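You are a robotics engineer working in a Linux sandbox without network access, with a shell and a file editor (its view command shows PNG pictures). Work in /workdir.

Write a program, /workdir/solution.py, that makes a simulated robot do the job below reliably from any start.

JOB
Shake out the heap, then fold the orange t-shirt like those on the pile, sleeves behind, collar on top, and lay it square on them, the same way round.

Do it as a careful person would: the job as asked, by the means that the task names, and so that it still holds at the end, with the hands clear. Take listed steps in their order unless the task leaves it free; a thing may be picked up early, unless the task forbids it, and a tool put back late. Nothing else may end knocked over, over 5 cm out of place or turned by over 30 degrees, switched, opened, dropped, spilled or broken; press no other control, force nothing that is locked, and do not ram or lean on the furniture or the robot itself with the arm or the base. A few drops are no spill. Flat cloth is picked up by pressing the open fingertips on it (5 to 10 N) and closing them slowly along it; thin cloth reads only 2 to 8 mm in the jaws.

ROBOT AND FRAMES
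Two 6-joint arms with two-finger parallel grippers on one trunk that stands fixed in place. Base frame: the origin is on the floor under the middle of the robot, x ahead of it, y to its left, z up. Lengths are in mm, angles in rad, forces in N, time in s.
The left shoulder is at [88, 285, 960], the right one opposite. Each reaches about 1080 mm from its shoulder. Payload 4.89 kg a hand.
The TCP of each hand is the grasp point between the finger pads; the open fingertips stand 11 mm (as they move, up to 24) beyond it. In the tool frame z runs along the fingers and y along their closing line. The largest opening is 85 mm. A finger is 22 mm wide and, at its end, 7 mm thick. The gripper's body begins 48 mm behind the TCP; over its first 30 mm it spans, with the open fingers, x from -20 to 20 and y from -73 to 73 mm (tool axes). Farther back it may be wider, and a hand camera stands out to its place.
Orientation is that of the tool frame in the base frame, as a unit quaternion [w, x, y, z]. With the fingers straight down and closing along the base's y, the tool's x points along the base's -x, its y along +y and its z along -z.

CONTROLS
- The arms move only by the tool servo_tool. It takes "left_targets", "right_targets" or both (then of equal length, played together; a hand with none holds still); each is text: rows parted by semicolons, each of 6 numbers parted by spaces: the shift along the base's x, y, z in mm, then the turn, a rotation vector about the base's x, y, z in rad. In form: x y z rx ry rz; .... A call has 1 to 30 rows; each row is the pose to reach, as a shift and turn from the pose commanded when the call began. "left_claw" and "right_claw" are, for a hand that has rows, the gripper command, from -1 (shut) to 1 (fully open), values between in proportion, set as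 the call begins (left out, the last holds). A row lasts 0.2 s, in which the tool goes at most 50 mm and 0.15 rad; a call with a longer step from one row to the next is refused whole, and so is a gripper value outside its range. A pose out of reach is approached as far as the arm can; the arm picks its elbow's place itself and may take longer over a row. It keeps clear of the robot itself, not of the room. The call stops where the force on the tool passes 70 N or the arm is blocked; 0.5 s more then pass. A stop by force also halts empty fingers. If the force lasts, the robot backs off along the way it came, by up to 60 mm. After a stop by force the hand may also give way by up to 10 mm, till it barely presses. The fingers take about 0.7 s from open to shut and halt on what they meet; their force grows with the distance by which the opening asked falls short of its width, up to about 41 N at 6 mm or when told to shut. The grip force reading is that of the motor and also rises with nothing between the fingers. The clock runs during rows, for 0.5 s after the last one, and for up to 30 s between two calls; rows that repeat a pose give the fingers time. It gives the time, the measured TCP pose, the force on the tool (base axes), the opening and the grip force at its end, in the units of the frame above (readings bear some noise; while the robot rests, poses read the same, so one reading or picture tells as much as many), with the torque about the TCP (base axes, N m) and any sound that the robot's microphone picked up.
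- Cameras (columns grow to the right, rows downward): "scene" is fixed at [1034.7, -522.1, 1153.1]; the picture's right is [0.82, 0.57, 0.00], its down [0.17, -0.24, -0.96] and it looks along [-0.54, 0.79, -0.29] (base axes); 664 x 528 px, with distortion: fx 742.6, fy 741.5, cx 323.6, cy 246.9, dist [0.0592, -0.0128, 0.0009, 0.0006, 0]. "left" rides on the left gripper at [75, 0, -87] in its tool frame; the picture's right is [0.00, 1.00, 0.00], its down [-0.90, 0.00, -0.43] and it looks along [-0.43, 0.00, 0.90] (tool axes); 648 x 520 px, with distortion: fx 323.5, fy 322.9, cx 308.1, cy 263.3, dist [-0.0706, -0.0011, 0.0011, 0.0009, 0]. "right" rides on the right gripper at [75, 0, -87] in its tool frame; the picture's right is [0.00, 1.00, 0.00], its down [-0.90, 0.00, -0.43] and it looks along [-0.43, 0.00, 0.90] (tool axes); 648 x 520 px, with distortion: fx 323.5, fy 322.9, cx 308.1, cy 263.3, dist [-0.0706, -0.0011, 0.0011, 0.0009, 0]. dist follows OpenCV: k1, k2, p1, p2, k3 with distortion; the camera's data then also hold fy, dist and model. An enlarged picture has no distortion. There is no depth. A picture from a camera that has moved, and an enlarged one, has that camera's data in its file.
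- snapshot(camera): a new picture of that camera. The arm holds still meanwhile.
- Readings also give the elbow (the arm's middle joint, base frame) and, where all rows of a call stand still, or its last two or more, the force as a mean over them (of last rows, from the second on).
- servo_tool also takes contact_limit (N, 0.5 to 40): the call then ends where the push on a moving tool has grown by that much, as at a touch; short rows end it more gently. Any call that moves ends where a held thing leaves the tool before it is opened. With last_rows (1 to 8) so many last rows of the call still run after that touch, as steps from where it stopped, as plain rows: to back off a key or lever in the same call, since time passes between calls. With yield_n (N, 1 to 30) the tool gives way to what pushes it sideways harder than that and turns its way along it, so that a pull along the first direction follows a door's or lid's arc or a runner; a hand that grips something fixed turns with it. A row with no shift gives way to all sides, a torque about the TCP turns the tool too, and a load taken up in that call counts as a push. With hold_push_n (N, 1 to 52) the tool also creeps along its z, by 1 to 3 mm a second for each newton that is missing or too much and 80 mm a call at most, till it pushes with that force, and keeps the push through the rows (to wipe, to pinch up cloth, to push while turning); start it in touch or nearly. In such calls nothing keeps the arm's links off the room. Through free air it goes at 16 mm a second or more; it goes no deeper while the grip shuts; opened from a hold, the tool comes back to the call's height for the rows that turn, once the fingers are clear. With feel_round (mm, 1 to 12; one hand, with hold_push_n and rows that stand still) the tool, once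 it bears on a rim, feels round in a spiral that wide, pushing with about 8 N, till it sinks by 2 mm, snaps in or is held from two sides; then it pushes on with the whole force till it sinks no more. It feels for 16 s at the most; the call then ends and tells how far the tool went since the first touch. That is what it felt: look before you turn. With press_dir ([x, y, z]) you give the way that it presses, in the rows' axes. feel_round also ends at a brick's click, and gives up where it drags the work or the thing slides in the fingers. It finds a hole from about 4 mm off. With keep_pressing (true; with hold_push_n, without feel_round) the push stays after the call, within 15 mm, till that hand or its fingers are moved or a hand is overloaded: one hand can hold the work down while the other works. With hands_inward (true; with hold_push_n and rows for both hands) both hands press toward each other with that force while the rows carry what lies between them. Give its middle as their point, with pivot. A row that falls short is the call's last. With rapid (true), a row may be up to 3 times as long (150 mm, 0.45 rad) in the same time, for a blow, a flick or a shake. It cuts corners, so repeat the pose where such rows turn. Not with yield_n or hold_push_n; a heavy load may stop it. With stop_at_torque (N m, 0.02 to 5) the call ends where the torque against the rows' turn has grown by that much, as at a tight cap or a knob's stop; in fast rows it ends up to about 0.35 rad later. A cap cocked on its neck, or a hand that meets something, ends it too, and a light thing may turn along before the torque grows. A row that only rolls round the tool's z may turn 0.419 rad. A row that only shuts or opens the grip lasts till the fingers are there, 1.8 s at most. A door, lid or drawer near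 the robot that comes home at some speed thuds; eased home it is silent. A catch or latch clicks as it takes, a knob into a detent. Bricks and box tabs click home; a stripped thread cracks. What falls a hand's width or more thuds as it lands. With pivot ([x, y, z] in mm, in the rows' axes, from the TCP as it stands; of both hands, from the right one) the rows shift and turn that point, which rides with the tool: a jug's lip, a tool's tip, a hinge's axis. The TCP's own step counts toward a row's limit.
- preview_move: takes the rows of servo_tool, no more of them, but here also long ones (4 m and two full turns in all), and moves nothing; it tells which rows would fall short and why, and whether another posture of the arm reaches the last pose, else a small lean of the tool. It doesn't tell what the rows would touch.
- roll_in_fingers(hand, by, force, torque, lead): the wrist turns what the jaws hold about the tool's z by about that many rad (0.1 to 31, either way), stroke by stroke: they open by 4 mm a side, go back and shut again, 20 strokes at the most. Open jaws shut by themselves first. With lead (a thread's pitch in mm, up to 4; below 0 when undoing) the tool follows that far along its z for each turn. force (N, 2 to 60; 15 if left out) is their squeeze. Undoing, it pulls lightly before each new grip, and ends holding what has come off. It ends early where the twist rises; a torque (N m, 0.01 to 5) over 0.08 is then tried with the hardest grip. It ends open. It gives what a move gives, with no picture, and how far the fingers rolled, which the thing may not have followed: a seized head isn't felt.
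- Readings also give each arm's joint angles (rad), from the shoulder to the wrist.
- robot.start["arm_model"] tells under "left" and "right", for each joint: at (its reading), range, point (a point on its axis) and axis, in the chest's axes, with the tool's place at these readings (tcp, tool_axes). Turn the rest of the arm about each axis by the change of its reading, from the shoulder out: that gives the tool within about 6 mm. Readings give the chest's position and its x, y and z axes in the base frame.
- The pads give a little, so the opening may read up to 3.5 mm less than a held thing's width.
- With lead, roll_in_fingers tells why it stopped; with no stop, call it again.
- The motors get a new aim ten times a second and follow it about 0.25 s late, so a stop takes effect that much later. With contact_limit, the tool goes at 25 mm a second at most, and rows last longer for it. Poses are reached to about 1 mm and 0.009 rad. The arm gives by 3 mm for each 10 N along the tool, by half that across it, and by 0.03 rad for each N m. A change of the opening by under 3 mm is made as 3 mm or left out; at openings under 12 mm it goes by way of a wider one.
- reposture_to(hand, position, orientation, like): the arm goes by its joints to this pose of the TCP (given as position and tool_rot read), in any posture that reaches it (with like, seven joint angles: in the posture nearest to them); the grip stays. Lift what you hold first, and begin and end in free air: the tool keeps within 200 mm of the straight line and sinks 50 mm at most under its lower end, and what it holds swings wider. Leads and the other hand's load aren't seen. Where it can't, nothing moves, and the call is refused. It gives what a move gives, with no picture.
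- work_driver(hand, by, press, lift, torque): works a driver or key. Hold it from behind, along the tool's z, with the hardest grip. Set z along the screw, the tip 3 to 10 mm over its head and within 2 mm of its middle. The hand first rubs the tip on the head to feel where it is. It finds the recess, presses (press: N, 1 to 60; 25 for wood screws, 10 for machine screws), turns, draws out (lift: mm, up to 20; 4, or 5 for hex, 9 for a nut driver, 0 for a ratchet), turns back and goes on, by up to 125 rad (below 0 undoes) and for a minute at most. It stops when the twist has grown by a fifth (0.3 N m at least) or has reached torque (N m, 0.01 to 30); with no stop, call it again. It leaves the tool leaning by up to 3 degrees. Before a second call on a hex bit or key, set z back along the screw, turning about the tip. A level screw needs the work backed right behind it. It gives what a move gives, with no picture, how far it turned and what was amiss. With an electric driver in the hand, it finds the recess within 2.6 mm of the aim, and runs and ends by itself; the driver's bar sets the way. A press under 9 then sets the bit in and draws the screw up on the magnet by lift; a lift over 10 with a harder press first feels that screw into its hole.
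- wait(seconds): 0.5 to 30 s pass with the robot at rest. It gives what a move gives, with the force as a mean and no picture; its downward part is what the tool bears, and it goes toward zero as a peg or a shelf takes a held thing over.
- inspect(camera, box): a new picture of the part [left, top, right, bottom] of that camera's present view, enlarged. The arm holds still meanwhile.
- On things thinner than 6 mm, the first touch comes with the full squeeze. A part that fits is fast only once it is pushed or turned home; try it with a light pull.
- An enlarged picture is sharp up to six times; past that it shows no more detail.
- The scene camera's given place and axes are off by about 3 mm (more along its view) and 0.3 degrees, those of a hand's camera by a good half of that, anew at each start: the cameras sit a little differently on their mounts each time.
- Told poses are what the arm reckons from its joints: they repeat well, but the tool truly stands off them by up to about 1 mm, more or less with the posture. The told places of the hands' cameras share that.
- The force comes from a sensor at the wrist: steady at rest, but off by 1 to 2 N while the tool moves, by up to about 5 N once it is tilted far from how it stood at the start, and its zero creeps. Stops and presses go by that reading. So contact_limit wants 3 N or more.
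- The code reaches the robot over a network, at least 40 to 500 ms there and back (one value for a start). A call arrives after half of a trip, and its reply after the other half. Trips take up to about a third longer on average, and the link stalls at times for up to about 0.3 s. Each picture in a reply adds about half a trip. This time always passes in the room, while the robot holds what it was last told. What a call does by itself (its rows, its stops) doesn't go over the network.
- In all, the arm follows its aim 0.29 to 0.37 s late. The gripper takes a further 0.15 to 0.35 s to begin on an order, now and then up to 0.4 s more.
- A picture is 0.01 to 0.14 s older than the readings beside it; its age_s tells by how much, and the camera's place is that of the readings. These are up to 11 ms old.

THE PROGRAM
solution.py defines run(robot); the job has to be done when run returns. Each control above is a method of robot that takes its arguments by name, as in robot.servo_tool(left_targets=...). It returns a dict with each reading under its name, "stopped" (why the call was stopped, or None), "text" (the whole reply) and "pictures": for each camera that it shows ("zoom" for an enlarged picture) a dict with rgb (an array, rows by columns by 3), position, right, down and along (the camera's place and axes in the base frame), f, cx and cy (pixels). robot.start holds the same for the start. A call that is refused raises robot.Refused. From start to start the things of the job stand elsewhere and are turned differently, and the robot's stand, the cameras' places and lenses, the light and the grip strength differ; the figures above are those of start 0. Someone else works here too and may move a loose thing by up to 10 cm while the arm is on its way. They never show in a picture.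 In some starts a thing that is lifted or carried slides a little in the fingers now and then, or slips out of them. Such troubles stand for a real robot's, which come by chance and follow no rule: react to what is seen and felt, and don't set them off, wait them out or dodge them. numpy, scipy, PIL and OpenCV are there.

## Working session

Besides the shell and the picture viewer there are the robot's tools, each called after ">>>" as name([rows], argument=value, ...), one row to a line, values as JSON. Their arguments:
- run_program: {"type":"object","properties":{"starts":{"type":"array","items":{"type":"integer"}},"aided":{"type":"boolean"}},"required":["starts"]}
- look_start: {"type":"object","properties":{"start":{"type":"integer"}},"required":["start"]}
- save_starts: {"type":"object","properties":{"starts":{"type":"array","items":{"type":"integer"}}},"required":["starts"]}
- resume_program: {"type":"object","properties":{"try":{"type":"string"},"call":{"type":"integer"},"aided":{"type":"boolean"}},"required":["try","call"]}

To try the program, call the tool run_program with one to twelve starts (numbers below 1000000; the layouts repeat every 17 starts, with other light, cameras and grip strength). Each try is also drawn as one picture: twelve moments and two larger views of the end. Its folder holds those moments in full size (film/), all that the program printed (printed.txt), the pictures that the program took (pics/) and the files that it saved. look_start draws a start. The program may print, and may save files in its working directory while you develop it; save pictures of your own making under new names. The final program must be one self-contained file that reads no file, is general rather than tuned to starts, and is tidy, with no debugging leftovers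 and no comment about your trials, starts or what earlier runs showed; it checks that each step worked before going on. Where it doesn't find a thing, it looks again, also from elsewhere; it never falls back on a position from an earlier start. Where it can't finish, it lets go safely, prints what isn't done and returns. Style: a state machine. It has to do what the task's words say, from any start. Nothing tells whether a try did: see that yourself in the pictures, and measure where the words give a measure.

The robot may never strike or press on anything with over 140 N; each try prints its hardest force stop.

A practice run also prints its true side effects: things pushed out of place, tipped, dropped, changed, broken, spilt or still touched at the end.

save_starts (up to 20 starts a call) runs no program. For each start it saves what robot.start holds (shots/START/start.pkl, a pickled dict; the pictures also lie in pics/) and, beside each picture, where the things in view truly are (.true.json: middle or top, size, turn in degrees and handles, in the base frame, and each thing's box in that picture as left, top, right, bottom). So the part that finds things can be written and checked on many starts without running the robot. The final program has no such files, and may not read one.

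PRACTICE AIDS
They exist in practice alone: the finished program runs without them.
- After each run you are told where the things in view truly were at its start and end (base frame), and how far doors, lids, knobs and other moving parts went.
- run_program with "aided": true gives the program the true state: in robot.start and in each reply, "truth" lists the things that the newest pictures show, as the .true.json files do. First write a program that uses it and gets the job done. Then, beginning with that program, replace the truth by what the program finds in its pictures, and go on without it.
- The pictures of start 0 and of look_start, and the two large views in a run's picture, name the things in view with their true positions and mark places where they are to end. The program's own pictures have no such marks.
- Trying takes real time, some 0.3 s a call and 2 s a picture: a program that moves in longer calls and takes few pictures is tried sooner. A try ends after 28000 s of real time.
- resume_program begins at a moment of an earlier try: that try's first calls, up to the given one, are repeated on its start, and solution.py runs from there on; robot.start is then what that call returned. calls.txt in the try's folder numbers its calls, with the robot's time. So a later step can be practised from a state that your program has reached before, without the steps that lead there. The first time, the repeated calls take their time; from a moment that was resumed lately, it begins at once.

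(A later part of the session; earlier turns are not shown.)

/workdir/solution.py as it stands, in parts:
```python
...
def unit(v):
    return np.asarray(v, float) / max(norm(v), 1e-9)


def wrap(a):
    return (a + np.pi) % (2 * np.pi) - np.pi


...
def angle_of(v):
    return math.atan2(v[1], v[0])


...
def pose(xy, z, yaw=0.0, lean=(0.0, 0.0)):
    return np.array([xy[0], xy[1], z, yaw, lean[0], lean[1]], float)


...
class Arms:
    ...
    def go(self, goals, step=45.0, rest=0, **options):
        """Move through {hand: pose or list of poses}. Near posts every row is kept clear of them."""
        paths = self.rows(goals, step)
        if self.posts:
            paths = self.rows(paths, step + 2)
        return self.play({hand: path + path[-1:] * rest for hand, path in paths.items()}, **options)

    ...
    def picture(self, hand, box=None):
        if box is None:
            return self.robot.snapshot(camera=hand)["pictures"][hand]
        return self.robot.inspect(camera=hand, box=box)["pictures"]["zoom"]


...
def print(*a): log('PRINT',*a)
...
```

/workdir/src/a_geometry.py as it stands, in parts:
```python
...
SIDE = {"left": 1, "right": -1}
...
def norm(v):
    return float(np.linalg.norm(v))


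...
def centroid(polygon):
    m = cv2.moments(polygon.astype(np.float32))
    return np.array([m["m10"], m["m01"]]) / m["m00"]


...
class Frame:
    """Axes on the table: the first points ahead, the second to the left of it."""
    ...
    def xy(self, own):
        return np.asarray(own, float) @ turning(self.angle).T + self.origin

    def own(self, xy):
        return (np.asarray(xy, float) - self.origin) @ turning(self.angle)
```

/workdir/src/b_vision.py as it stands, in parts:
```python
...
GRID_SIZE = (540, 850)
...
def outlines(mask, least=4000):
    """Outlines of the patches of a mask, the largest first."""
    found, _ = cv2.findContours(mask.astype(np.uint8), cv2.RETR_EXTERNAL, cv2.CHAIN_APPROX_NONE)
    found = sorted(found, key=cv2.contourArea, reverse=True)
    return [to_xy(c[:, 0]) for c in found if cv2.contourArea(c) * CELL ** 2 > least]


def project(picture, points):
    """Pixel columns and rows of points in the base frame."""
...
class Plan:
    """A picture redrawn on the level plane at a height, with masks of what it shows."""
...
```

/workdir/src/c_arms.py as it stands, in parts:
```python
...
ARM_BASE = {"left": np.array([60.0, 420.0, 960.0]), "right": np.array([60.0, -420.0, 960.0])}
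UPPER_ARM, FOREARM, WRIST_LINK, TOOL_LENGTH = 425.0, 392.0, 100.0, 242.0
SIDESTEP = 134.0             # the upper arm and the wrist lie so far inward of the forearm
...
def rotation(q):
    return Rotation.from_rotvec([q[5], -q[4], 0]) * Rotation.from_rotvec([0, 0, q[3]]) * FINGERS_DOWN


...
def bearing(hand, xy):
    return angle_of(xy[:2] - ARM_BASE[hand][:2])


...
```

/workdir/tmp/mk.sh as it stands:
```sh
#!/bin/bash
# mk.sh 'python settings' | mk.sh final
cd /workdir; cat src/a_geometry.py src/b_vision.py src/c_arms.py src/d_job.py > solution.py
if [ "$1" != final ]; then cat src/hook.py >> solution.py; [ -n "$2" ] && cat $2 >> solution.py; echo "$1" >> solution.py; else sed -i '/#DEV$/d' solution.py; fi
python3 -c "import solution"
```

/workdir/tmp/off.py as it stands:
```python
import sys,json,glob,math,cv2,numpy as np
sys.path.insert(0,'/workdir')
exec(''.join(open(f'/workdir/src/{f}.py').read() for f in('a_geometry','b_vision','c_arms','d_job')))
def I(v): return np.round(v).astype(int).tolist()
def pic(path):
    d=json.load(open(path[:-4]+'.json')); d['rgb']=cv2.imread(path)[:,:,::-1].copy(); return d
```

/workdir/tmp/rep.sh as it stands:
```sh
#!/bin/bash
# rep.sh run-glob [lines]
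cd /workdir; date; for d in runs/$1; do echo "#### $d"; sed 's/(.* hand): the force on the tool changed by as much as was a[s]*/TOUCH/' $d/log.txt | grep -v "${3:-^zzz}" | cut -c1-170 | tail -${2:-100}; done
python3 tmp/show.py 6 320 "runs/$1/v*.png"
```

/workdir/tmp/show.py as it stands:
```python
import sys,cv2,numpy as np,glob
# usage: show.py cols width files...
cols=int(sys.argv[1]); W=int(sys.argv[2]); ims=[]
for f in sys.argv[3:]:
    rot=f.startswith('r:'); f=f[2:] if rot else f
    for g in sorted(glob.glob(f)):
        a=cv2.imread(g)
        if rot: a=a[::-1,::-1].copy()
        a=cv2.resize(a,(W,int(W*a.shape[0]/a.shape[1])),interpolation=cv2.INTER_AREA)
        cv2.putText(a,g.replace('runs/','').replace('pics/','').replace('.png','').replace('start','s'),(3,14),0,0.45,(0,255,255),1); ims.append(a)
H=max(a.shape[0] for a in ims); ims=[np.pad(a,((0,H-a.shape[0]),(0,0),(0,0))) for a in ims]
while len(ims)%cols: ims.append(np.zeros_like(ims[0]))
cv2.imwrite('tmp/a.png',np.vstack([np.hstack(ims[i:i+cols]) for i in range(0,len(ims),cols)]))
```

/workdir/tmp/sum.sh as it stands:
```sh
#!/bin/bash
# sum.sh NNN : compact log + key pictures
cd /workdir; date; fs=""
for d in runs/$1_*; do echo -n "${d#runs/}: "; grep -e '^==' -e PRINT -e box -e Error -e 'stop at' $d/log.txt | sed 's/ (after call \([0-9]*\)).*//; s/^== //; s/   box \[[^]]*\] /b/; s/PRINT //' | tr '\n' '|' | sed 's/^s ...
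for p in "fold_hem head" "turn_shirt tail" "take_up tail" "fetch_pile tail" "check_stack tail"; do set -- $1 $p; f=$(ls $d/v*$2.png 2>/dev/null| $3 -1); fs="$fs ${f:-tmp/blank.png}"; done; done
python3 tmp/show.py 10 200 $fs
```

>>> run_program(starts=[3,6,20,23])

```text
start 3: the program ran to its end; ended at 69 s after 31 calls; force stops 0; side effects: merch pile was pushed out of place; picture: runs/046_start3/film.png
truly, at the start (base frame, mm): orange t-shirt middle [828.0, 271.0, 762.0], its own corners (two of the hem, then the upper outer ends) [[822.0, 192.0, 731.0], [824.0, 265.0, 731.0], [933.0, 306.0, 731.0], [744.0, 228.0, 731.0]], the middle of its top edge [863.0, 351.0, 735.0], 21% lying open; folded orange t-shirt middle [552.0, 276.0, 761.0], turned 0.0 degrees; folded orange t-shirt middle [561.0, 286.0, 740.0], turned -2.0 degrees
truly, at the end (base frame, mm): orange t-shirt middle [828.0, 271.0, 762.0], its own corners (two of the hem, then the upper outer ends) [[822.0, 192.0, 731.0], [824.0, 265.0, 731.0], [933.0, 306.0, 731.0], [744.0, 228.0, 731.0]], the middle of its top edge [863.0, 351.0, 735.0], 21% lying open

start 6: the program ran to its end; ended at 71 s after 31 calls; force stops 0; side effects: merch pile was pushed out of place; picture: runs/046_start6/film.png
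truly, at the start (base frame, mm): orange t-shirt middle [834.0, 276.0, 762.0], its own corners (two of the hem, then the upper outer ends) [[848.0, 198.0, 731.0], [832.0, 269.0, 731.0], [927.0, 336.0, 731.0], [764.0, 213.0, 731.0]], the middle of its top edge [848.0, 362.0, 735.0], 21% lying open; folded orange t-shirt middle [527.0, 359.0, 761.0], turned 10.0 degrees; folded orange t-shirt middle [527.0, 373.0, 740.0], turned 7.0 degrees
truly, at the end (base frame, mm): orange t-shirt middle [834.0, 276.0, 762.0], its own corners (two of the hem, then the upper outer ends) [[848.0, 198.0, 731.0], [832.0, 269.0, 731.0], [927.0, 336.0, 731.0], [764.0, 213.0, 731.0]], the middle of its top edge [848.0, 362.0, 735.0], 21% lying open

start 20: the program ran to its end; ended at 69 s after 31 calls; force stops 0; side effects: merch pile was pushed out of place; picture: runs/046_start20/film.png
truly, at the start (base frame, mm): orange t-shirt middle [828.0, 271.0, 762.0], its own corners (two of the hem, then the upper outer ends) [[822.0, 192.0, 731.0], [824.0, 265.0, 731.0], [933.0, 306.0, 731.0], [744.0, 228.0, 731.0]], the middle of its top edge [863.0, 351.0, 735.0], 21% lying open; folded orange t-shirt middle [552.0, 276.0, 761.0], turned 0.0 degrees; folded orange t-shirt middle [561.0, 286.0, 740.0], turned -2.0 degrees
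truly, at the end (base frame, mm): orange t-shirt middle [828.0, 271.0, 762.0], its own corners (two of the hem, then the upper outer ends) [[822.0, 192.0, 731.0], [824.0, 265.0, 731.0], [933.0, 306.0, 731.0], [744.0, 228.0, 731.0]], the middle of its top edge [863.0, 351.0, 735.0], 21% lying open

start 23: the program ran to its end; ended at 68 s after 31 calls; force stops 0; side effects: merch pile was pushed out of place; picture: runs/046_start23/film.png
truly, at the start (base frame, mm): orange t-shirt middle [834.0, 276.0, 762.0], its own corners (two of the hem, then the upper outer ends) [[848.0, 198.0, 731.0], [832.0, 269.0, 731.0], [927.0, 336.0, 731.0], [764.0, 213.0, 731.0]], the middle of its top edge [848.0, 362.0, 735.0], 21% lying open; folded orange t-shirt middle [527.0, 359.0, 761.0], turned 10.0 degrees; folded orange t-shirt middle [527.0, 373.0, 740.0], turned 7.0 degrees
truly, at the end (base frame, mm): orange t-shirt middle [834.0, 276.0, 762.0], its own corners (two of the hem, then the upper outer ends) [[848.0, 198.0, 731.0], [832.0, 269.0, 731.0], [927.0, 336.0, 731.0], [764.0, 213.0, 731.0]], the middle of its top edge [848.0, 362.0, 735.0], 21% lying open
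```

```bash
cd /workdir; tmp/sum.sh 046; grep -h 'post clear' runs/046_*/log.txt | sort | uniq -c | sort -k1nr | head -20
```

```text
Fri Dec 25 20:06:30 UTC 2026
046_start20: survey|b[219, 178] a90.4 out0|measure|b[220, 178] a90.3 out4|b[221, 179] a90.7 out3|make_room|b[220, 179] a90.5 out3|make_room|b[220, 180] a90.2 out4|find_end|find_end: stopped in row 13 (left hand): the arm was blocked; the commanded pose is now the measured one|recover|judge|find_end|find_end: stopped in row 14 (left hand): the arm was blocked (upper arm on something outside); the commanded pose is now the measured one|recover|stop at recover|t69
046_start23: survey|b[219, 178] a99.5 out0|measure|b[220, 179] a99.5 out4|b[223, 180] a99.5 out4|make_room|b[223, 180] a99.6 out4|make_room|b[222, 181] a99.3 out4|find_end|find_end: stopped in row 13 (left hand): the arm was blocked; the commanded pose is now the measured one|recover|judge|find_end|find_end: stopped in row 14 (left hand): the arm was blocked; the commanded pose is now the measured one|recover|stop at recover|t68
046_start3: survey|b[219, 178] a90.0 out0|measure|b[220, 179] a90.3 out3|b[219, 178] a90.3 out4|make_room|b[218, 178] a90.3 out4|make_room|b[220, 178] a90.1 out4|find_end|find_end: stopped in row 13 (left hand): the arm was blocked; the commanded pose is now the measured one|recover|judge|find_end|find_end: stopped in row 14 (left hand): the arm was blocked; the commanded pose is now the measured one|recover|stop at recover|t69
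046_start6: survey|b[219, 178] a99.4 out0|measure|b[219, 179] a99.9 out4|b[220, 179] a99.9 out3|make_room|b[220, 179] a100.1 out3|make_room|b[220, 179] a99.5 out4|find_end|find_end: stopped in row 13 (left hand): the arm was blocked; the commanded pose is now the measured one|recover|judge|find_end|find_end: stopped in row 14 (left hand): the arm was blocked; the commanded pose is now the measured one|recover|stop at recover|t71
```

```bash
cd /workdir; tmp/rep.sh 046_start3 30; ls runs/046_start3/film; tail -3 runs/046_start3/calls.txt | cut -c1-400; python3 tmp/show.py 2 660 $(ls runs/046_start3/film/* | tail -4)
```

```text
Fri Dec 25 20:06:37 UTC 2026
#### runs/046_start3
   box [553, 277] [218, 178] a90.3 out4
18 r43 t38  L[554, 277, 815] y0.01 l0.01 F[0, 0, 0] w85.3
19 r45 t40 TOUCH L[553, 277, 782] y0.01 l0.00 F[0, 0, 0] w85.3
20 r49 t41  L[553, 277, 777] y0.01 l0.00 F[-2, 0, 8] w85.5
21 r51 t43  L[553, 277, 776] y0.01 l0.00 F[-3, 0, 12] w85.5
22 r61 t48  L[440, 668, 776] y0.01 l0.01 F[2, -7, 14] w86.1
23 r63 t49  L[438, 670, 841] y0.01 l0.00 F[0, 0, -1] w85.3
== make_room (after call 23) table 730.1 top 772.0 
24 r66 t53  L[441, 612, 1066] y-1.57 l0.28 F[0, -1, -1] w85.3 R[516, -124, 950] y0.25 l0.00 F[0, 0, 0] w85.3
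   fit m0.91 c0.98 o0 a89 [442, 777]
   box [441, 664] [220, 178] a90.1 out4
== find_end (after call 25) table 730.1 top 772.0 
26 r71 t57  (left hand): the arm was blocked; the commanded pose is now th L[768, 294, 1051] y-1.57 l0.27 F[0, -1, 0] w85.3 R[516, -124, 950] y0.25 l0.00 F[0, 0, 0] w85.3
   text the left upper arm leant on something, up to 103 N | stops so far: 1
PRINT find_end: stopped in row 13 (left hand): the arm was blocked; the commanded pose is now the measured one
== recover (after call 26) table 730.1 top 772.0 
27 r72 t58  L[769, 294, 1052] y-1.57 l0.27 F[0, -1, -1] w85.3 R[516, -124, 950] y0.25 l0.00 F[1, 0, 0] w85.3
   text the left upper arm leant on something, up to 21 N | stops so far: 1
28 r74 t60  L[768, 294, 1123] y-1.57 l0.27 F[0, -1, -2] w85.3 R[517, -124, 1020] y0.25 l0.00 F[0, 0, 0] w85.3
   text the left upper arm leant on something, up to 22 N | stops so far: 1
== judge (after call 28) table 730.1 top 772.0 
29 r78 t65  L[494, 300, 1200] y0.25 l0.13 F[0, 0, 0] w85.3 R[516, -125, 950] y0.25 l0.00 F[0, 0, 0] w85.3
   text the left upper arm leant on something, up to 20 N | stops so far: 1
   fit m0.15 c0.21 o0 a-79 [760, 135]
== find_end (after call 30) table 730.1 top 772.0 
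31 r82 t69  (left hand): the arm was blocked; the commanded pose is now th L[744, 252, 1086] y-1.11 l0.21 F[1, 0, -1] w85.3 R[516, -124, 950] y0.25 l0.01 F[0, 0, 0] w85.3
   text the left upper arm leant on something, up to 39 N | stops so far: 2
PRINT find_end: stopped in row 14 (left hand): the arm was blocked; the commanded pose is now the measured one
== recover (after call 31) table 730.1 top 772.0 
stop at recover
00_0s.png
01_5s.png
02_11s.png
03_17s.png
04_26s.png
05_33s.png
06_40s.png
07_48s.png
08_53s.png
09_60s.png
10_69s.png
11_69s.png
29 64.6 s servo_tool
30 64.8 s inspect
31 69.4 s servo_tool
```

View /workdir/runs/046_start3/film.png

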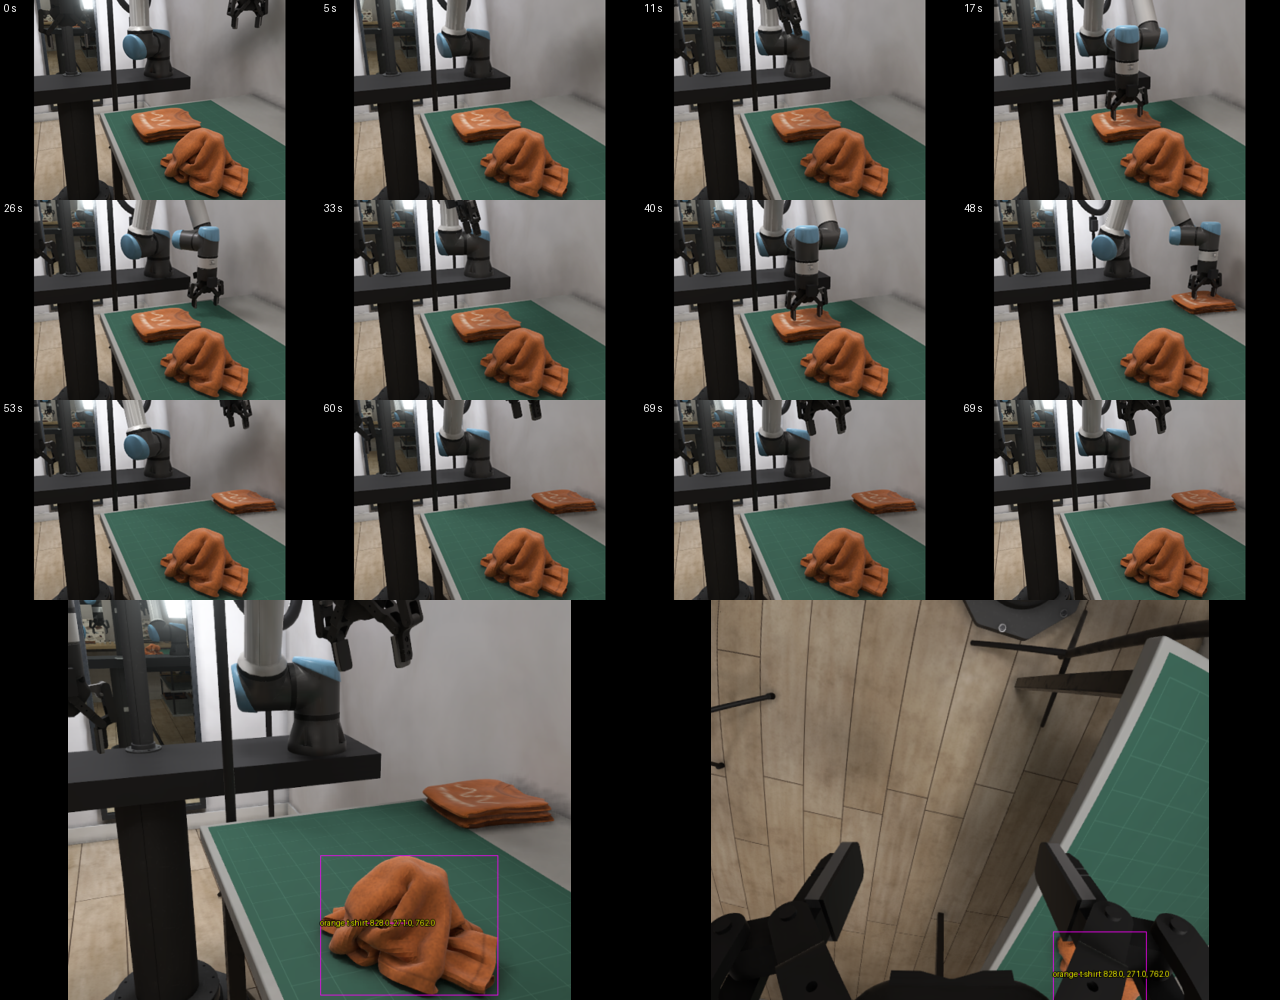

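```bash
cd /workdir; python3 tmp/show.py 3 640 runs/046_start3/film/07_48s.png runs/046_start3/film/08_53s.png runs/046_start3/film/09_60s.png shots/0/pics/000_scene.png shots/1/pics/000_scene.png shots/2/pics/000_scene.png; cat shots/3/pics/000_scene.json; for s in 3 6 20 23; do grep -B1 'leant' runs/046_start$s/log.txt | grep -v '^--' | cut -c1-200 | grep -A1 blocked| sed 's/(left hand).*L\[/L[/'; done
```

```text
{"position": [1392.4, -43.7, 1152.5], "right": [0.3258, 0.9454, 0.0], "down": [0.2852, -0.0983, -0.9534], "along": [-0.9014, 0.3106, -0.3016], "f": 742.6, "cx": 323.6, "cy": 246.9, "fy": 741.5, "dist": [0.0592, -0.0128, 0.0009, 0.0006, 0], "model": "radial", "age_s": 0.021}26 r71 t57  L[768, 294, 1051] y-1.57 l0.27 F[0, -1, 0] w85.3 R[516, -124, 950] y0.25 l0.00 F[0, 0, 0] w85.3
   text the left upper arm leant on something, up to 103 N | stops so far: 1
--
31 r82 t69  L[744, 252, 1086] y-1.11 l0.21 F[1, 0, -1] w85.3 R[516, -124, 950] y0.25 l0.01 F[0, 0, 0] w85.3
   text the left upper arm leant on something, up to 39 N | stops so far: 2
26 r73 t60  L[770, 307, 1053] y-1.57 l0.27 F[0, -1, 1] w85.3 R[516, -127, 950] y0.25 l0.01 F[0, 0, -1] w85.3
   text the left upper arm leant on something, up to 85 N | stops so far: 1
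31 r82 t71  L[752, 246, 1090] y-1.09 l0.21 F[0, -1, 0] w85.3 R[516, -126, 950] y0.25 l0.01 F[0, 0, 0] w85.3
   text the left upper arm leant on something, up to 39 N | stops so far: 2
26 r67 t56  L[773, 293, 1054] y-1.57 l0.27 F[-1, 0, 0] w85.0 R[514, -125, 950] y0.25 l0.00 F[0, 0, 0] w85.0
   text the left upper arm leant on something, up to 136 N | hardest press of base, trunk or arm so far: 78 N | stops so far: 1
--
31 r76 t69  L[743, 250, 1087] y-1.10 l0.21 F[0, 0, 0] w85.0 R[514, -127, 949] y0.25 l0.00 F[0, 0, 0] w85.0
   text the left upper arm leant on something, up to 61 N | hardest press of base, trunk or arm so far: 78 N | stops so far: 2
26 r66 t55  L[773, 297, 1051] y-1.57 l0.27 F[0, 0, -1] w85.1 R[516, -128, 949] y0.25 l0.00 F[0, 0, 0] w85.1
   text the left upper arm leant on something, up to 107 N | stops so far: 1
--
31 r75 t68  L[749, 254, 1087] y-1.08 l0.21 F[0, 0, 1] w85.1 R[516, -129, 949] y0.25 l0.00 F[0, 0, 0] w85.1
   text the left upper arm leant on something, up to 41 N | stops so far: 2
```

View /workdir/tmp/a.png

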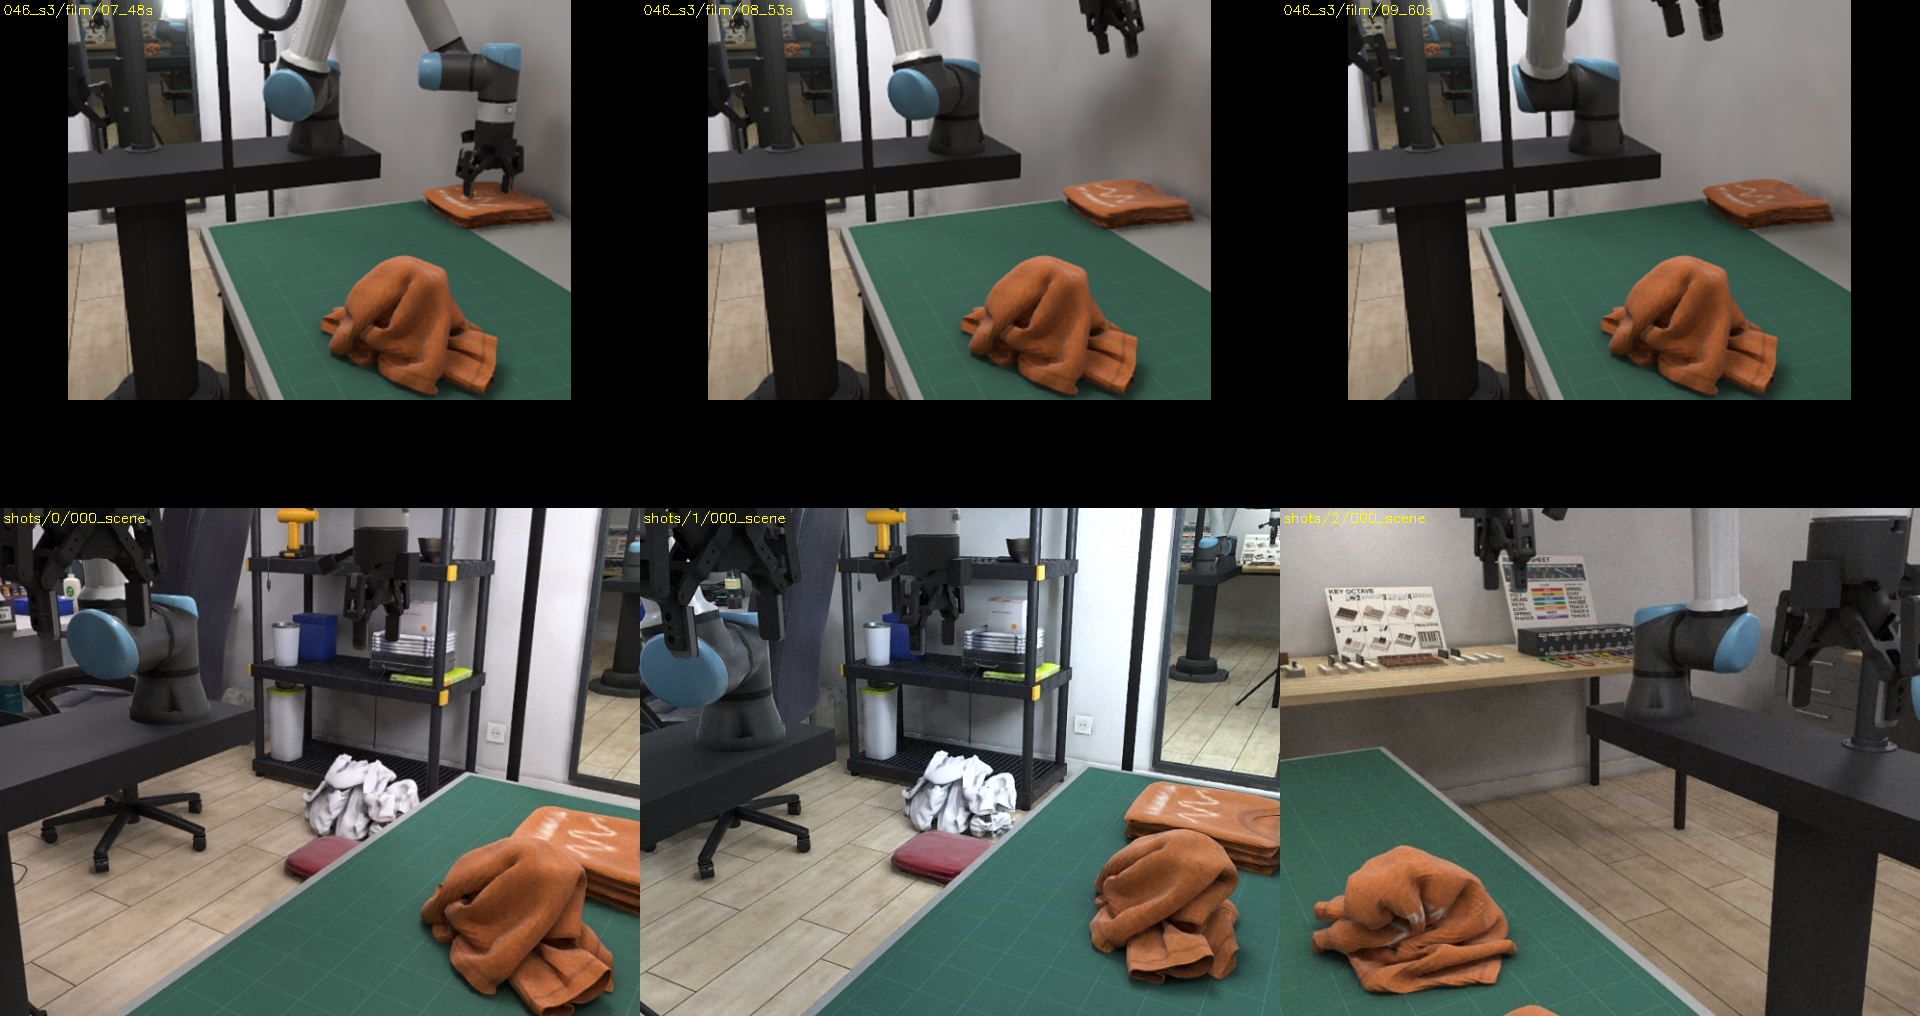

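```bash
cd /workdir; cat > tmp/ex9.py <<'EOF'
def EXTRA(self,state):
    arms=self.arms
    def aim(hand,xy,z,lean,flip=0):
        d=unit(np.array([281,151])-xy); yaw=wrap(angle_of(-d)+flip)
        arms.go({hand:pose(xy,z,yaw,lean*d)},rest=1); arms.picture(hand)
    arms.go({'left':pose((520,480),1100),'right':pose((520,-300),1150)})
    aim('right',np.array([500,-250]),1250,1.5)
    aim('right',np.array([500,-250]),1400,1.75)
    aim('right',np.array([250,-200]),1400,1.5) if 0 else None
    arms.go({'right':pose((520,-300),1150)})
    aim('left',np.array([600,430]),1250,1.5)
    aim('left',np.array([600,430]),1400,1.7)
    arms.go({'left':pose((520,480),1100)})
EOF
tmp/mk.sh "LIMIT=700" tmp/ex9.py; python3 - <<'EOF'
s=open('/workdir/solution.py').read()
print(s[-200:])
EOF
```

```text
0 else None
    arms.go({'right':pose((520,-300),1150)})
    aim('left',np.array([600,430]),1250,1.5)
    aim('left',np.array([600,430]),1400,1.7)
    arms.go({'left':pose((520,480),1100)})
LIMIT=700
```

>>> run_program(starts=[3])

```text
start 3: the program ran to its end; ended at 19 s after 9 calls; force stops 0; side effects: none; picture: runs/047_start3/film.png
truly, at the start (base frame, mm): orange t-shirt middle [828.0, 271.0, 762.0], its own corners (two of the hem, then the upper outer ends) [[822.0, 192.0, 731.0], [824.0, 265.0, 731.0], [933.0, 306.0, 731.0], [744.0, 228.0, 731.0]], the middle of its top edge [863.0, 351.0, 735.0], 21% lying open; folded orange t-shirt middle [552.0, 276.0, 761.0], turned 0.0 degrees; folded orange t-shirt middle [561.0, 286.0, 740.0], turned -2.0 degrees
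truly, at the end (base frame, mm): orange t-shirt middle [828.0, 271.0, 762.0], its own corners (two of the hem, then the upper outer ends) [[822.0, 192.0, 731.0], [824.0, 265.0, 731.0], [933.0, 306.0, 731.0], [744.0, 228.0, 731.0]], the middle of its top edge [863.0, 351.0, 735.0], 21% lying open
CRASH
```

```bash
cd /workdir; cat runs/047_start3/log.txt | cut -c1-200; python3 tmp/show.py 2 800 $(ls runs/047_start3/pics/*.png | grep -v 000_)
```

```text
1 r1 t2  L[520, 480, 1100] y0.00 l0.00 F[0, 0, 0] w85.3 R[520, -300, 1150] y0.00 l0.01 F[1, 0, 0] w85.3
2 r3 t6  R[500, -251, 1250] y-1.06 l1.50 F[2, -3, -2] w85.3
4 r6 t9  R[500, -249, 1400] y-1.07 l1.75 F[2, -4, -3] w85.3
6 r9 t13  R[520, -300, 1151] y-0.00 l0.01 F[1, 0, 0] w85.3
7 r11 t17  L[598, 432, 1255] y0.72 l1.29 F[0, 3, 5] w85.3
9 r14 t19 (left hand): the arm was blocked (forearm on something outside) L[589, 433, 1345] y0.71 l1.11 F[1, 4, 4] w85.3
   text the left forearm leant on something, up to 101 N | hardest press of base, trunk or arm so far: 68 N | stops so far: 1
Traceback (most recent call last):
  File "solution.py", line 1376, in run
    if EXTRA: state=EXTRA(job,state)
                    ~~~~~^^^^^^^^^^^
  File "solution.py", line 1392, in EXTRA
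    aim('left',np.array([600,430]),1400,1.7)
    ~~~^^^^^^^^^^^^^^^^^^^^^^^^^^^^^^^^^^^^^
  File "solution.py", line 1385, in aim
    arms.go({hand:pose(xy,z,yaw,lean*d)},rest=1); arms.picture(hand)
    ~~~~~~~^^^^^^^^^^^^^^^^^^^^^^^^^^^^^^^^^^^^^
  File "solution.py", line 525, in go
    return self.play({hand: path + path[-1:] * rest for hand, path in paths.items()}, **options)
           ~~~~~~~~~^^^^^^^^^^^^^^^^^^^^^^^^^^^^^^^^^^^^^^^^^^^^^^^^^^^^^^^^^^^^^^^^^^^^^^^^^^^^
  File "solution.py", line 1334, in _pl
    return _play(self,paths,*a,**k)
  File "solution.py", line 500, in play
    raise Trouble(stopped)
<run_path>.Trouble: stopped in row 6 (left hand): the arm was blocked (forearm on something outside); the commanded pose is now the measured one
```

View /workdir/tmp/a.png

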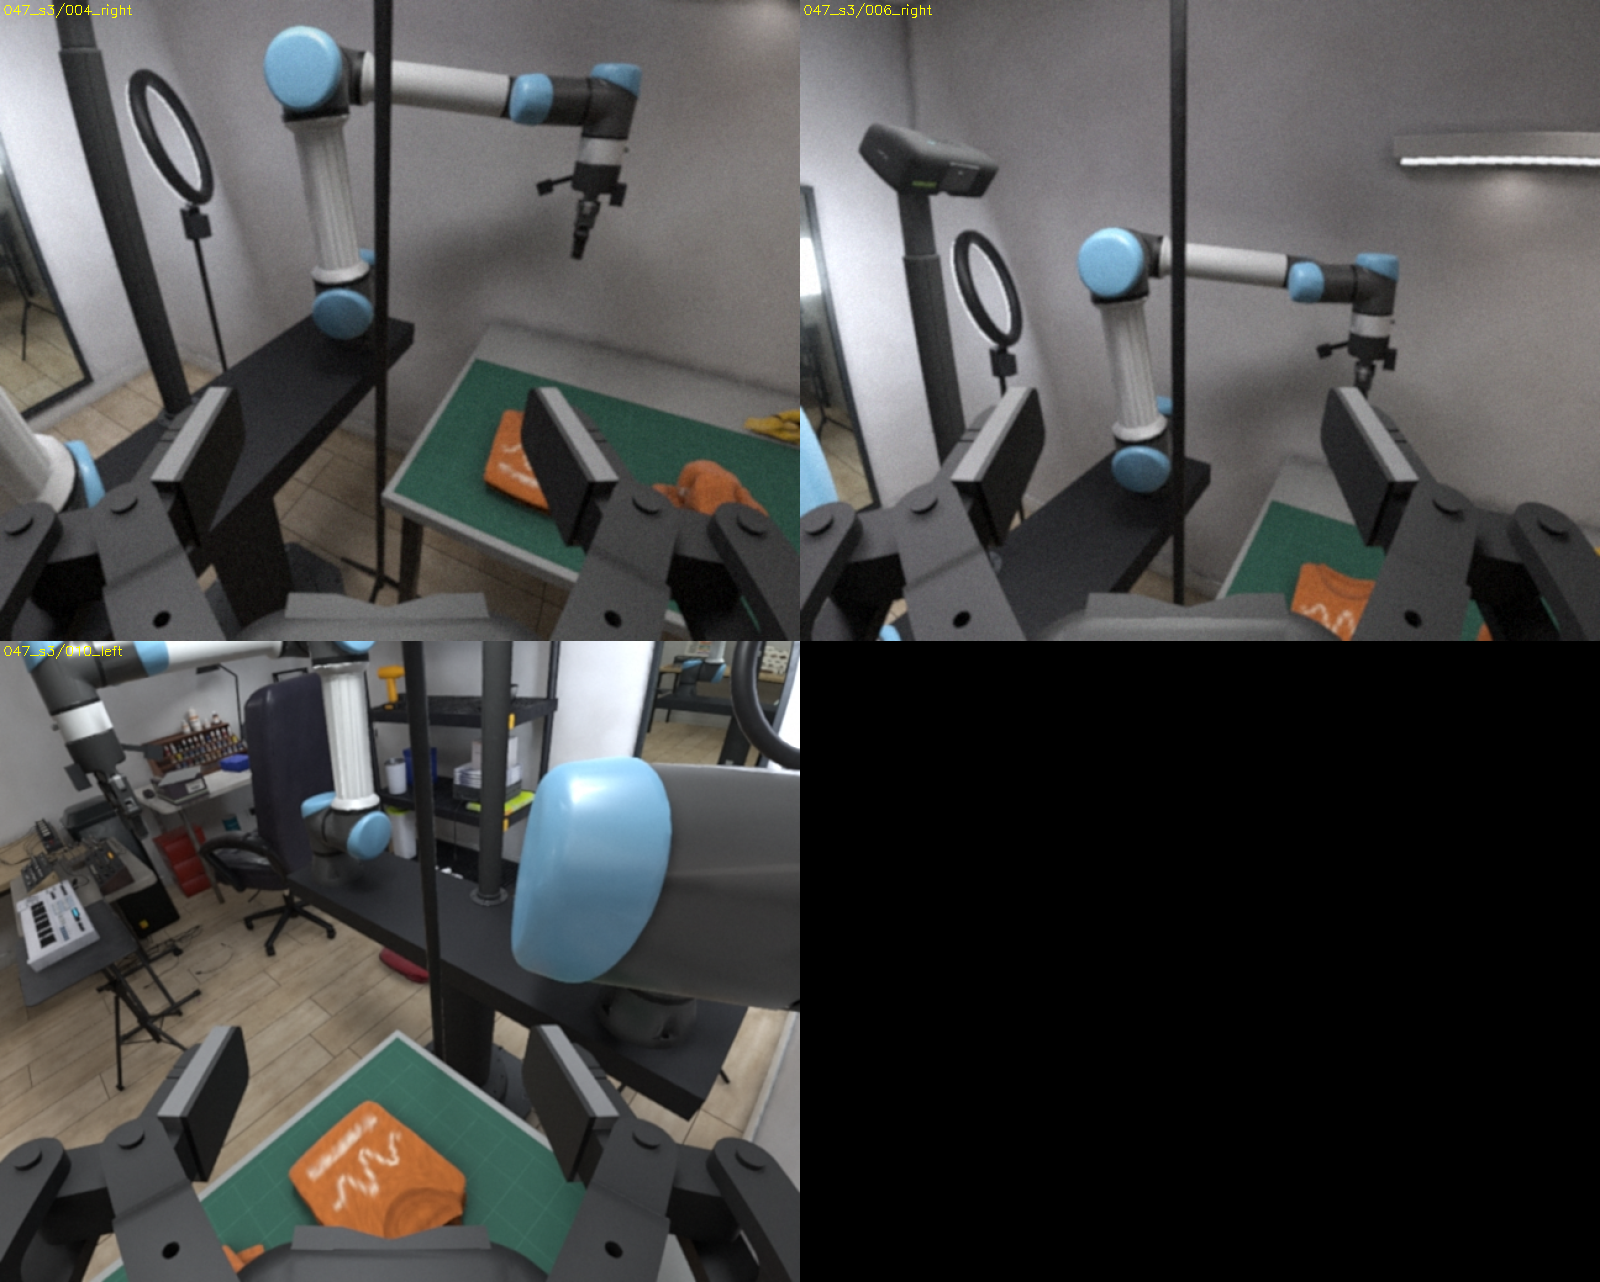

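```bash
cd /workdir; cat > tmp/m3.py <<'EOF'
exec(open('/workdir/tmp/off.py').read())
import pickle
def detail(hand,q,post=np.array([281.,151.])):
    base, turned = ARM_BASE[hand], rotation(q)
    tool = turned.apply([0, 0, 1]); wrist = q[:3] - TOOL_LENGTH * tool
    distance = norm((wrist - base)[:2])
    plane = Frame(base[:2], bearing(hand, wrist) + SIDE[hand] * math.asin(SIDESTEP / distance))
    joint = wrist - WRIST_LINK * unit(np.cross(tool, [*plane.left, 0]))
    out, up = plane.own(joint[:2])[0], joint[2] - base[2]; span = math.hypot(out, up)
    bend = math.acos(np.clip((UPPER_ARM ** 2 + span ** 2 - FOREARM ** 2) / (2 * UPPER_ARM * span), -1, 1))
    e=math.atan2(up, out) + bend
    print(I(q[:3]),'plane %.1f'%math.degrees(plane.angle),'elbow',I([425*math.cos(e),960+425*math.sin(e)]),I(plane.xy((425*math.cos(e),0))),'wrist1',I([out,joint[2]]),'post',I(plane.own(post)))
if __name__=='__main__':
  for p,y,l in (((768,294,1051),-1.57,(0,.27)),((770,307,1053),-1.57,(0,.27)),((773,293,1054),-1.57,(0,.27)),((744,252,1086),-1.11,(0.04,.2)),((752,246,1090),-1.09,(0.04,.2))):
    detail('left',pose(p[:2],p[2],y,l))
  detail('left',pose((529.6,380.3),995.5)); detail('right',pose((545.7,-125.8),1075.4))
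  s=pickle.load(open('/workdir/shots/3/start.pkl','rb')); print(s['arm_model']['left']); print(s['left_position'],s['left_elbow'],s['chest position'])
EOF
python3 tmp/m3.py
```

```text
[768, 294, 1051] plane -4.5 elbow [230, 1317] [289, 402] wrist1 [621, 1286] post [242, -251]
[770, 307, 1053] plane -3.5 elbow [229, 1318] [288, 406] wrist1 [620, 1288] post [237, -255]
[773, 293, 1054] plane -4.6 elbow [235, 1314] [294, 401] wrist1 [626, 1289] post [242, -250]
[744, 252, 1086] plane -6.9 elbow [204, 1333] [262, 396] wrist1 [595, 1321] post [252, -241]
[752, 246, 1090] plane -7.3 elbow [213, 1328] [271, 393] wrist1 [605, 1326] post [253, -239]
[530, 380, 996] plane 11.7 elbow [-11, 1385] [49, 418] wrist1 [352, 1238] post [162, -308]
[546, -126, 1075] plane 17.6 elbow [65, 1380] [122, -400] wrist1 [452, 1317] post [383, 478]
{'at': [-0.60179, -0.01414, 0.0, 1.76732, 1.75388, 1.57115, -0.60144], 'range': [[-2.96706, 2.96706], [-1.65806, 1.95477], [0.0, 0.0], [0.03491, 2.86234], [-1.15192, 4.76475], [-2.96706, 2.96706], [-3.05433, 3.05433]], 'point': [[60.0, 420.0, 0.0], [138.1, 306.2, 0.0], [138.1, 306.2, 0.0], [59.0, 410.8, 425.0], [376.8, 629.1, 353.8], [448.7, 524.4, 353.8], [531.2, 581.1, 253.9]], 'axis': [[0.0, 0.0, -1.0], [-0.5661, 0.8243, 0.0], [0.0, 0.0, 0.0], [-0.5661, 0.8243, 0.0], [0.5661, -0.8243, 0.0], [0.8243, 0.5661, 0.0006], [-0.0003, -0.0007, 1.0]], 'slides': [False, False, False, False, False, False, False], 'tcp': [531.2, 581.2, 111.8], 'tool_axes': [[-1.0, -0.0003, -0.0003], [-0.0003, 1.0, 0.0007], [0.0003, 0.0007, -1.0]]}
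[531.2, 581.2, 1071.9] [58.9, 411.0, 1384.9] [0.2, 0.0, 959.9]
```

```bash
cd /workdir; cat > tmp/m4.py <<'EOF'
exec(open('/workdir/tmp/off.py').read())
ims=[]
for n in ('004_right','006_right','010_left'):
    p=pic(f'runs/047_start3/pics/{n}.png'); im=cv2.resize(p['rgb'][:,:,::-1],None,fx=1.0,fy=1.0)
    for z in range(600,1800,100):
        u,v=project(p,np.array([281.,151,z])); cv2.circle(im,(int(round(u)),int(round(v))),2,(0,255,255),-1); cv2.putText(im,str(z),(int(u)+10,int(v)),0,0.35,(0,255,255))
    if 'right' in n:
        q=pose((520,480),1100); pl=Frame((60,420),bearing('left',q)+math.asin(134/norm(q[:2]-(60,420))))
        for lat in (0,-134,-200,-242):
            for z in (960,1384):
                u,v=project(p,np.r_[pl.xy((-25 if z>1000 else 0,lat)),z]); cv2.circle(im,(int(round(u)),int(round(v))),2,(0,0,255),-1)
    ims.append(im)
cv2.imwrite('tmp/a.png',np.hstack(ims))
EOF
python3 tmp/m4.py
```

```text
(no output)
```

View /workdir/tmp/a.png

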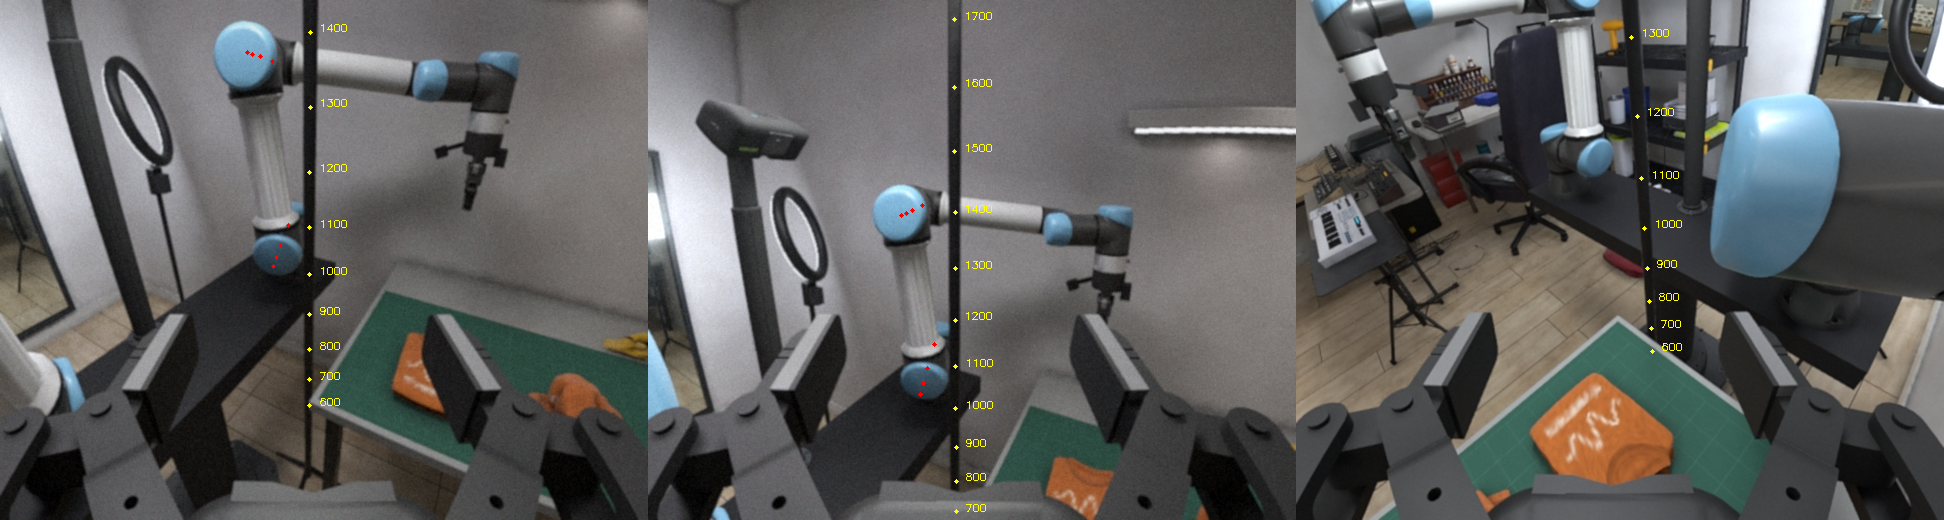

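```bash
cd /workdir; grep -B1 'leant' runs/0[0-4]*_start*/log.txt | grep -v '046_\|047_' | grep -v '^--' | sed 's/runs.//; s/.log.txt//' | cut -c1-210 | tail -30; python3 - <<'EOF'
exec(open('/workdir/tmp/off.py').read())
p=pic('runs/047_start3/pics/006_right.png')
for px in ((487,132),(487,110),(640,132)):
    q=cv2.undistortPoints(np.array([[px]],float),np.array([[p['f'],0,p['cx']],[0,p['fy'],p['cy']],[0,0,1]]),np.array(p['dist']))[0,0]
    d=np.array(p['right'])*q[0]+np.array(p['down'])*q[1]+np.array(p['along']); o=np.array(p['position'])
    print(px,[I(o+d*(y-o[1])/d[1]) for y in (730,800)])
EOF
```

```text
010_start9-33 servo real 229 t 169.1 stopped in row 17 (left hand): the arm was blocked (forearm on something outside); the com L [794, 394, 778] y0.05 l0.79 F[1.0, 0.5, -1.9] w7.2
010_start9:   text the left forearm leant on something, up to 24 N | stops so far: 1 | stopped in row 17 (left hand): the arm was blocked (forearm on something outside); the commanded pose is now the measured o
010_start9-36 servo real 241 t 171.7 stopped in row 3 (left hand): the arm was blocked (forearm on something outside); the comm L [791, 394, 777] y0.04 l0.79 F[2.1, 1.1, -2.4] w7.2
010_start9:   text the left forearm leant on something, up to 65 N | hardest press of base, trunk or arm so far: 61 N | stops so far: 2 | stopped in row 3 (left hand): the arm was blocked (forearm on something 
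010_start9-39 servo real 254 t 174.3 stopped in row 3 (left hand): the arm was blocked (forearm on something outside); the comm L [787, 396, 774] y0.03 l0.78 F[0.3, 0.6, -2.5] w7.2
010_start9:   text the left forearm leant on something, up to 71 N | hardest press of base, trunk or arm so far: 68 N | stops so far: 3 | stopped in row 3 (left hand): the arm was blocked (forearm on something 
010_start9-41 servo real 267 t 177.5 stopped in row 6 (left hand): the arm was blocked (forearm on something outside); the comm L [784, 398, 772] y0.02 l0.77 F[1.7, -0.2, -0.2] w30.0
010_start9:   text the left forearm leant on something, up to 66 N | hardest press of base, trunk or arm so far: 68 N | stops so far: 4 | stopped in row 6 (left hand): the arm was blocked (forearm on something 
010_start9-43 servo real 276 t 179.5 stopped in row 3 (left hand): the arm was blocked; the commanded pose is now the measured  L [782, 406, 787] y0.01 l0.72 F[1.3, 0.6, -1.1] w85.2
010_start9:   text the left forearm leant on something, up to 34 N | hardest press of base, trunk or arm so far: 68 N | stops so far: 5 | stopped in row 3 (left hand): the arm was blocked; the commanded pose is
016_start9-7 servo real 75 t 173.6 stopped in row 24 (left hand): the arm was blocked; the commanded pose is now the measured L [883, 571, 1082] y2.21 l0.07 F[1.0, -0.6, -1.0] w6.8
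016_start9:   text the left forearm leant on something, up to 25 N | stops so far: 1 | stopped in row 24 (left hand): the arm was blocked; the commanded pose is now the measured one
016_start9-10 servo real 85 t 176.4 stopped in row 3 (left hand): the arm was blocked (forearm on something outside); the comm L [880, 581, 1074] y2.24 l0.06 F[1.6, -0.7, -0.6] w6.8
016_start9:   text the left forearm leant on something, up to 57 N | hardest press of base, trunk or arm so far: 50 N | stops so far: 2 | stopped in row 3 (left hand): the arm was blocked (forearm on something 
016_start9-13 servo real 111 t 183.0  L [684, 453, 798] y2.33 l0.84 F[3.2, 1.2, 2.0] w6.8
016_start9:   text the left forearm leant on something, up to 34 N | hardest press of base, trunk or arm so far: 50 N | stops so far: 2
(487, 132) [[542, 730, 1588], [542, 800, 1597]]
(487, 110) [[537, 730, 1648], [536, 800, 1660]]
(640, 132) [[901, 730, 1587], [924, 800, 1596]]
```

```bash
cd /workdir; cat > tmp/m5.py <<'EOF'
__name__='x'; exec(open('/workdir/tmp/m3.py').read())
for run in ('045_start77','045_start76','045_start78'):
    fs=[f for f in sorted(glob.glob(f'runs/{run}/pics/*_left.png'))]
    ps=[pic(f) for f in fs]
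    ps=[p for p in ps if p['position'][1]>300 and np.any(p.get('dist',0))]
    print(run,[I(p['position']) for p in ps])
    votes=np.zeros(GRID_SIZE); n=np.zeros(GRID_SIZE)
    for p in ps:
        lim=0.5*np.median(p['rgb'].max(axis=2))
        for h in (740,780,820,860):
            pl=Plan(p,h); votes+=pl.seen&(pl.rgb.max(axis=2)<lim); n+=pl.seen
    s=np.where(n>=8,votes/np.maximum(n,1),0); s[:,:int((560+750)/2)]=0; s[:180]=0; s[300:]=0
    print([I(centroid(o)) for o in outlines(s>0.93,10)])
post=np.array([649.,717])
detail('left',pose((788,552),787),post); detail('left',pose((883,571),1082),post); detail('left',pose((880,581),1074),post)
EOF
python3 tmp/m5.py; grep -B3 -A1 -m1 leant runs/016_start9/log.txt | cut -c1-200;  grep -B3 -A1 -m1 leant runs/010_start9/log.txt | cut -c1-250
```

```text
045_start77 [[488, 336, 1164], [554, 380, 1276], [783, 545, 1169], [785, 544, 1169], [786, 545, 1169], [785, 544, 1191]]
[[649, 719]]
045_start76 [[494, 347, 1119], [555, 380, 1276], [890, 360, 1170], [889, 364, 1170], [889, 364, 1169], [889, 363, 1191]]
[[682, 676], [653, 617]]
045_start78 [[482, 381, 1179], [554, 381, 1276], [895, 558, 1170], [897, 561, 1169], [898, 561, 1169], [897, 561, 1191]]
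[[700, 770], [732, 837]]
[788, 552, 787] plane 20.7 elbow [307, 1254] [347, 528] wrist1 [628, 1029] post [656, 69]
[883, 571, 1082] plane 19.6 elbow [358, 1189] [397, 540] wrist1 [726, 1324] post [655, 82]
[880, 581, 1074] plane 20.3 elbow [350, 1201] [388, 542] wrist1 [725, 1316] post [656, 74]
3 servo real 30 t 162.0  L [833, 76, 763] y0.91 l0.45 F[1.9, -0.5, 0.5] w7.2
5 servo real 53 t 167.3  L [1007, -58, 1080] y0.91 l0.98 F[1.9, 1.2, -2.9] w7.2
7 servo real 75 t 173.6 stopped in row 24 (left hand): the arm was blocked; the commanded pose is now the measured L [883, 571, 1082] y2.21 l0.07 F[1.0, -0.6, -1.0] w6.8
   text the left forearm leant on something, up to 25 N | stops so far: 1 | stopped in row 24 (left hand): the arm was blocked; the commanded pose is now the measured one
10 servo real 85 t 176.4 stopped in row 3 (left hand): the arm was blocked (forearm on something outside); the comm L [880, 581, 1074] y2.24 l0.06 F[1.6, -0.7, -0.6] w6.8
   truth {'centre': [658, -7, 751], 'top_z': 795, 'own_corners': [[607, 39, 745], [628, -33, 734], [674, -44, 757], [658, -28, 784]], 'lies_open': 0.19, 'neck': [721, -74, 738]}
   truth {'centre': [658, -7, 751], 'top_z': 795, 'own_corners': [[607, 39, 745], [628, -33, 734], [674, -44, 757], [658, -28, 784]], 'lies_open': 0.19, 'neck': [721, -74, 738]}
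33 servo real 229 t 169.1 stopped in row 17 (left hand): the arm was blocked (forearm on something outside); the com L [794, 394, 778] y0.05 l0.79 F[1.0, 0.5, -1.9] w7.2
   text the left forearm leant on something, up to 24 N | stops so far: 1 | stopped in row 17 (left hand): the arm was blocked (forearm on something outside); the commanded pose is now the measured one
   truth {'centre': [788, 289, 753], 'top_z': 795, 'own_corners': [[731, 344, 749], [759, 261, 733], [806, 252, 757], [789, 267, 784]], 'lies_open': 0.19, 'neck': [854, 224, 736]}
```

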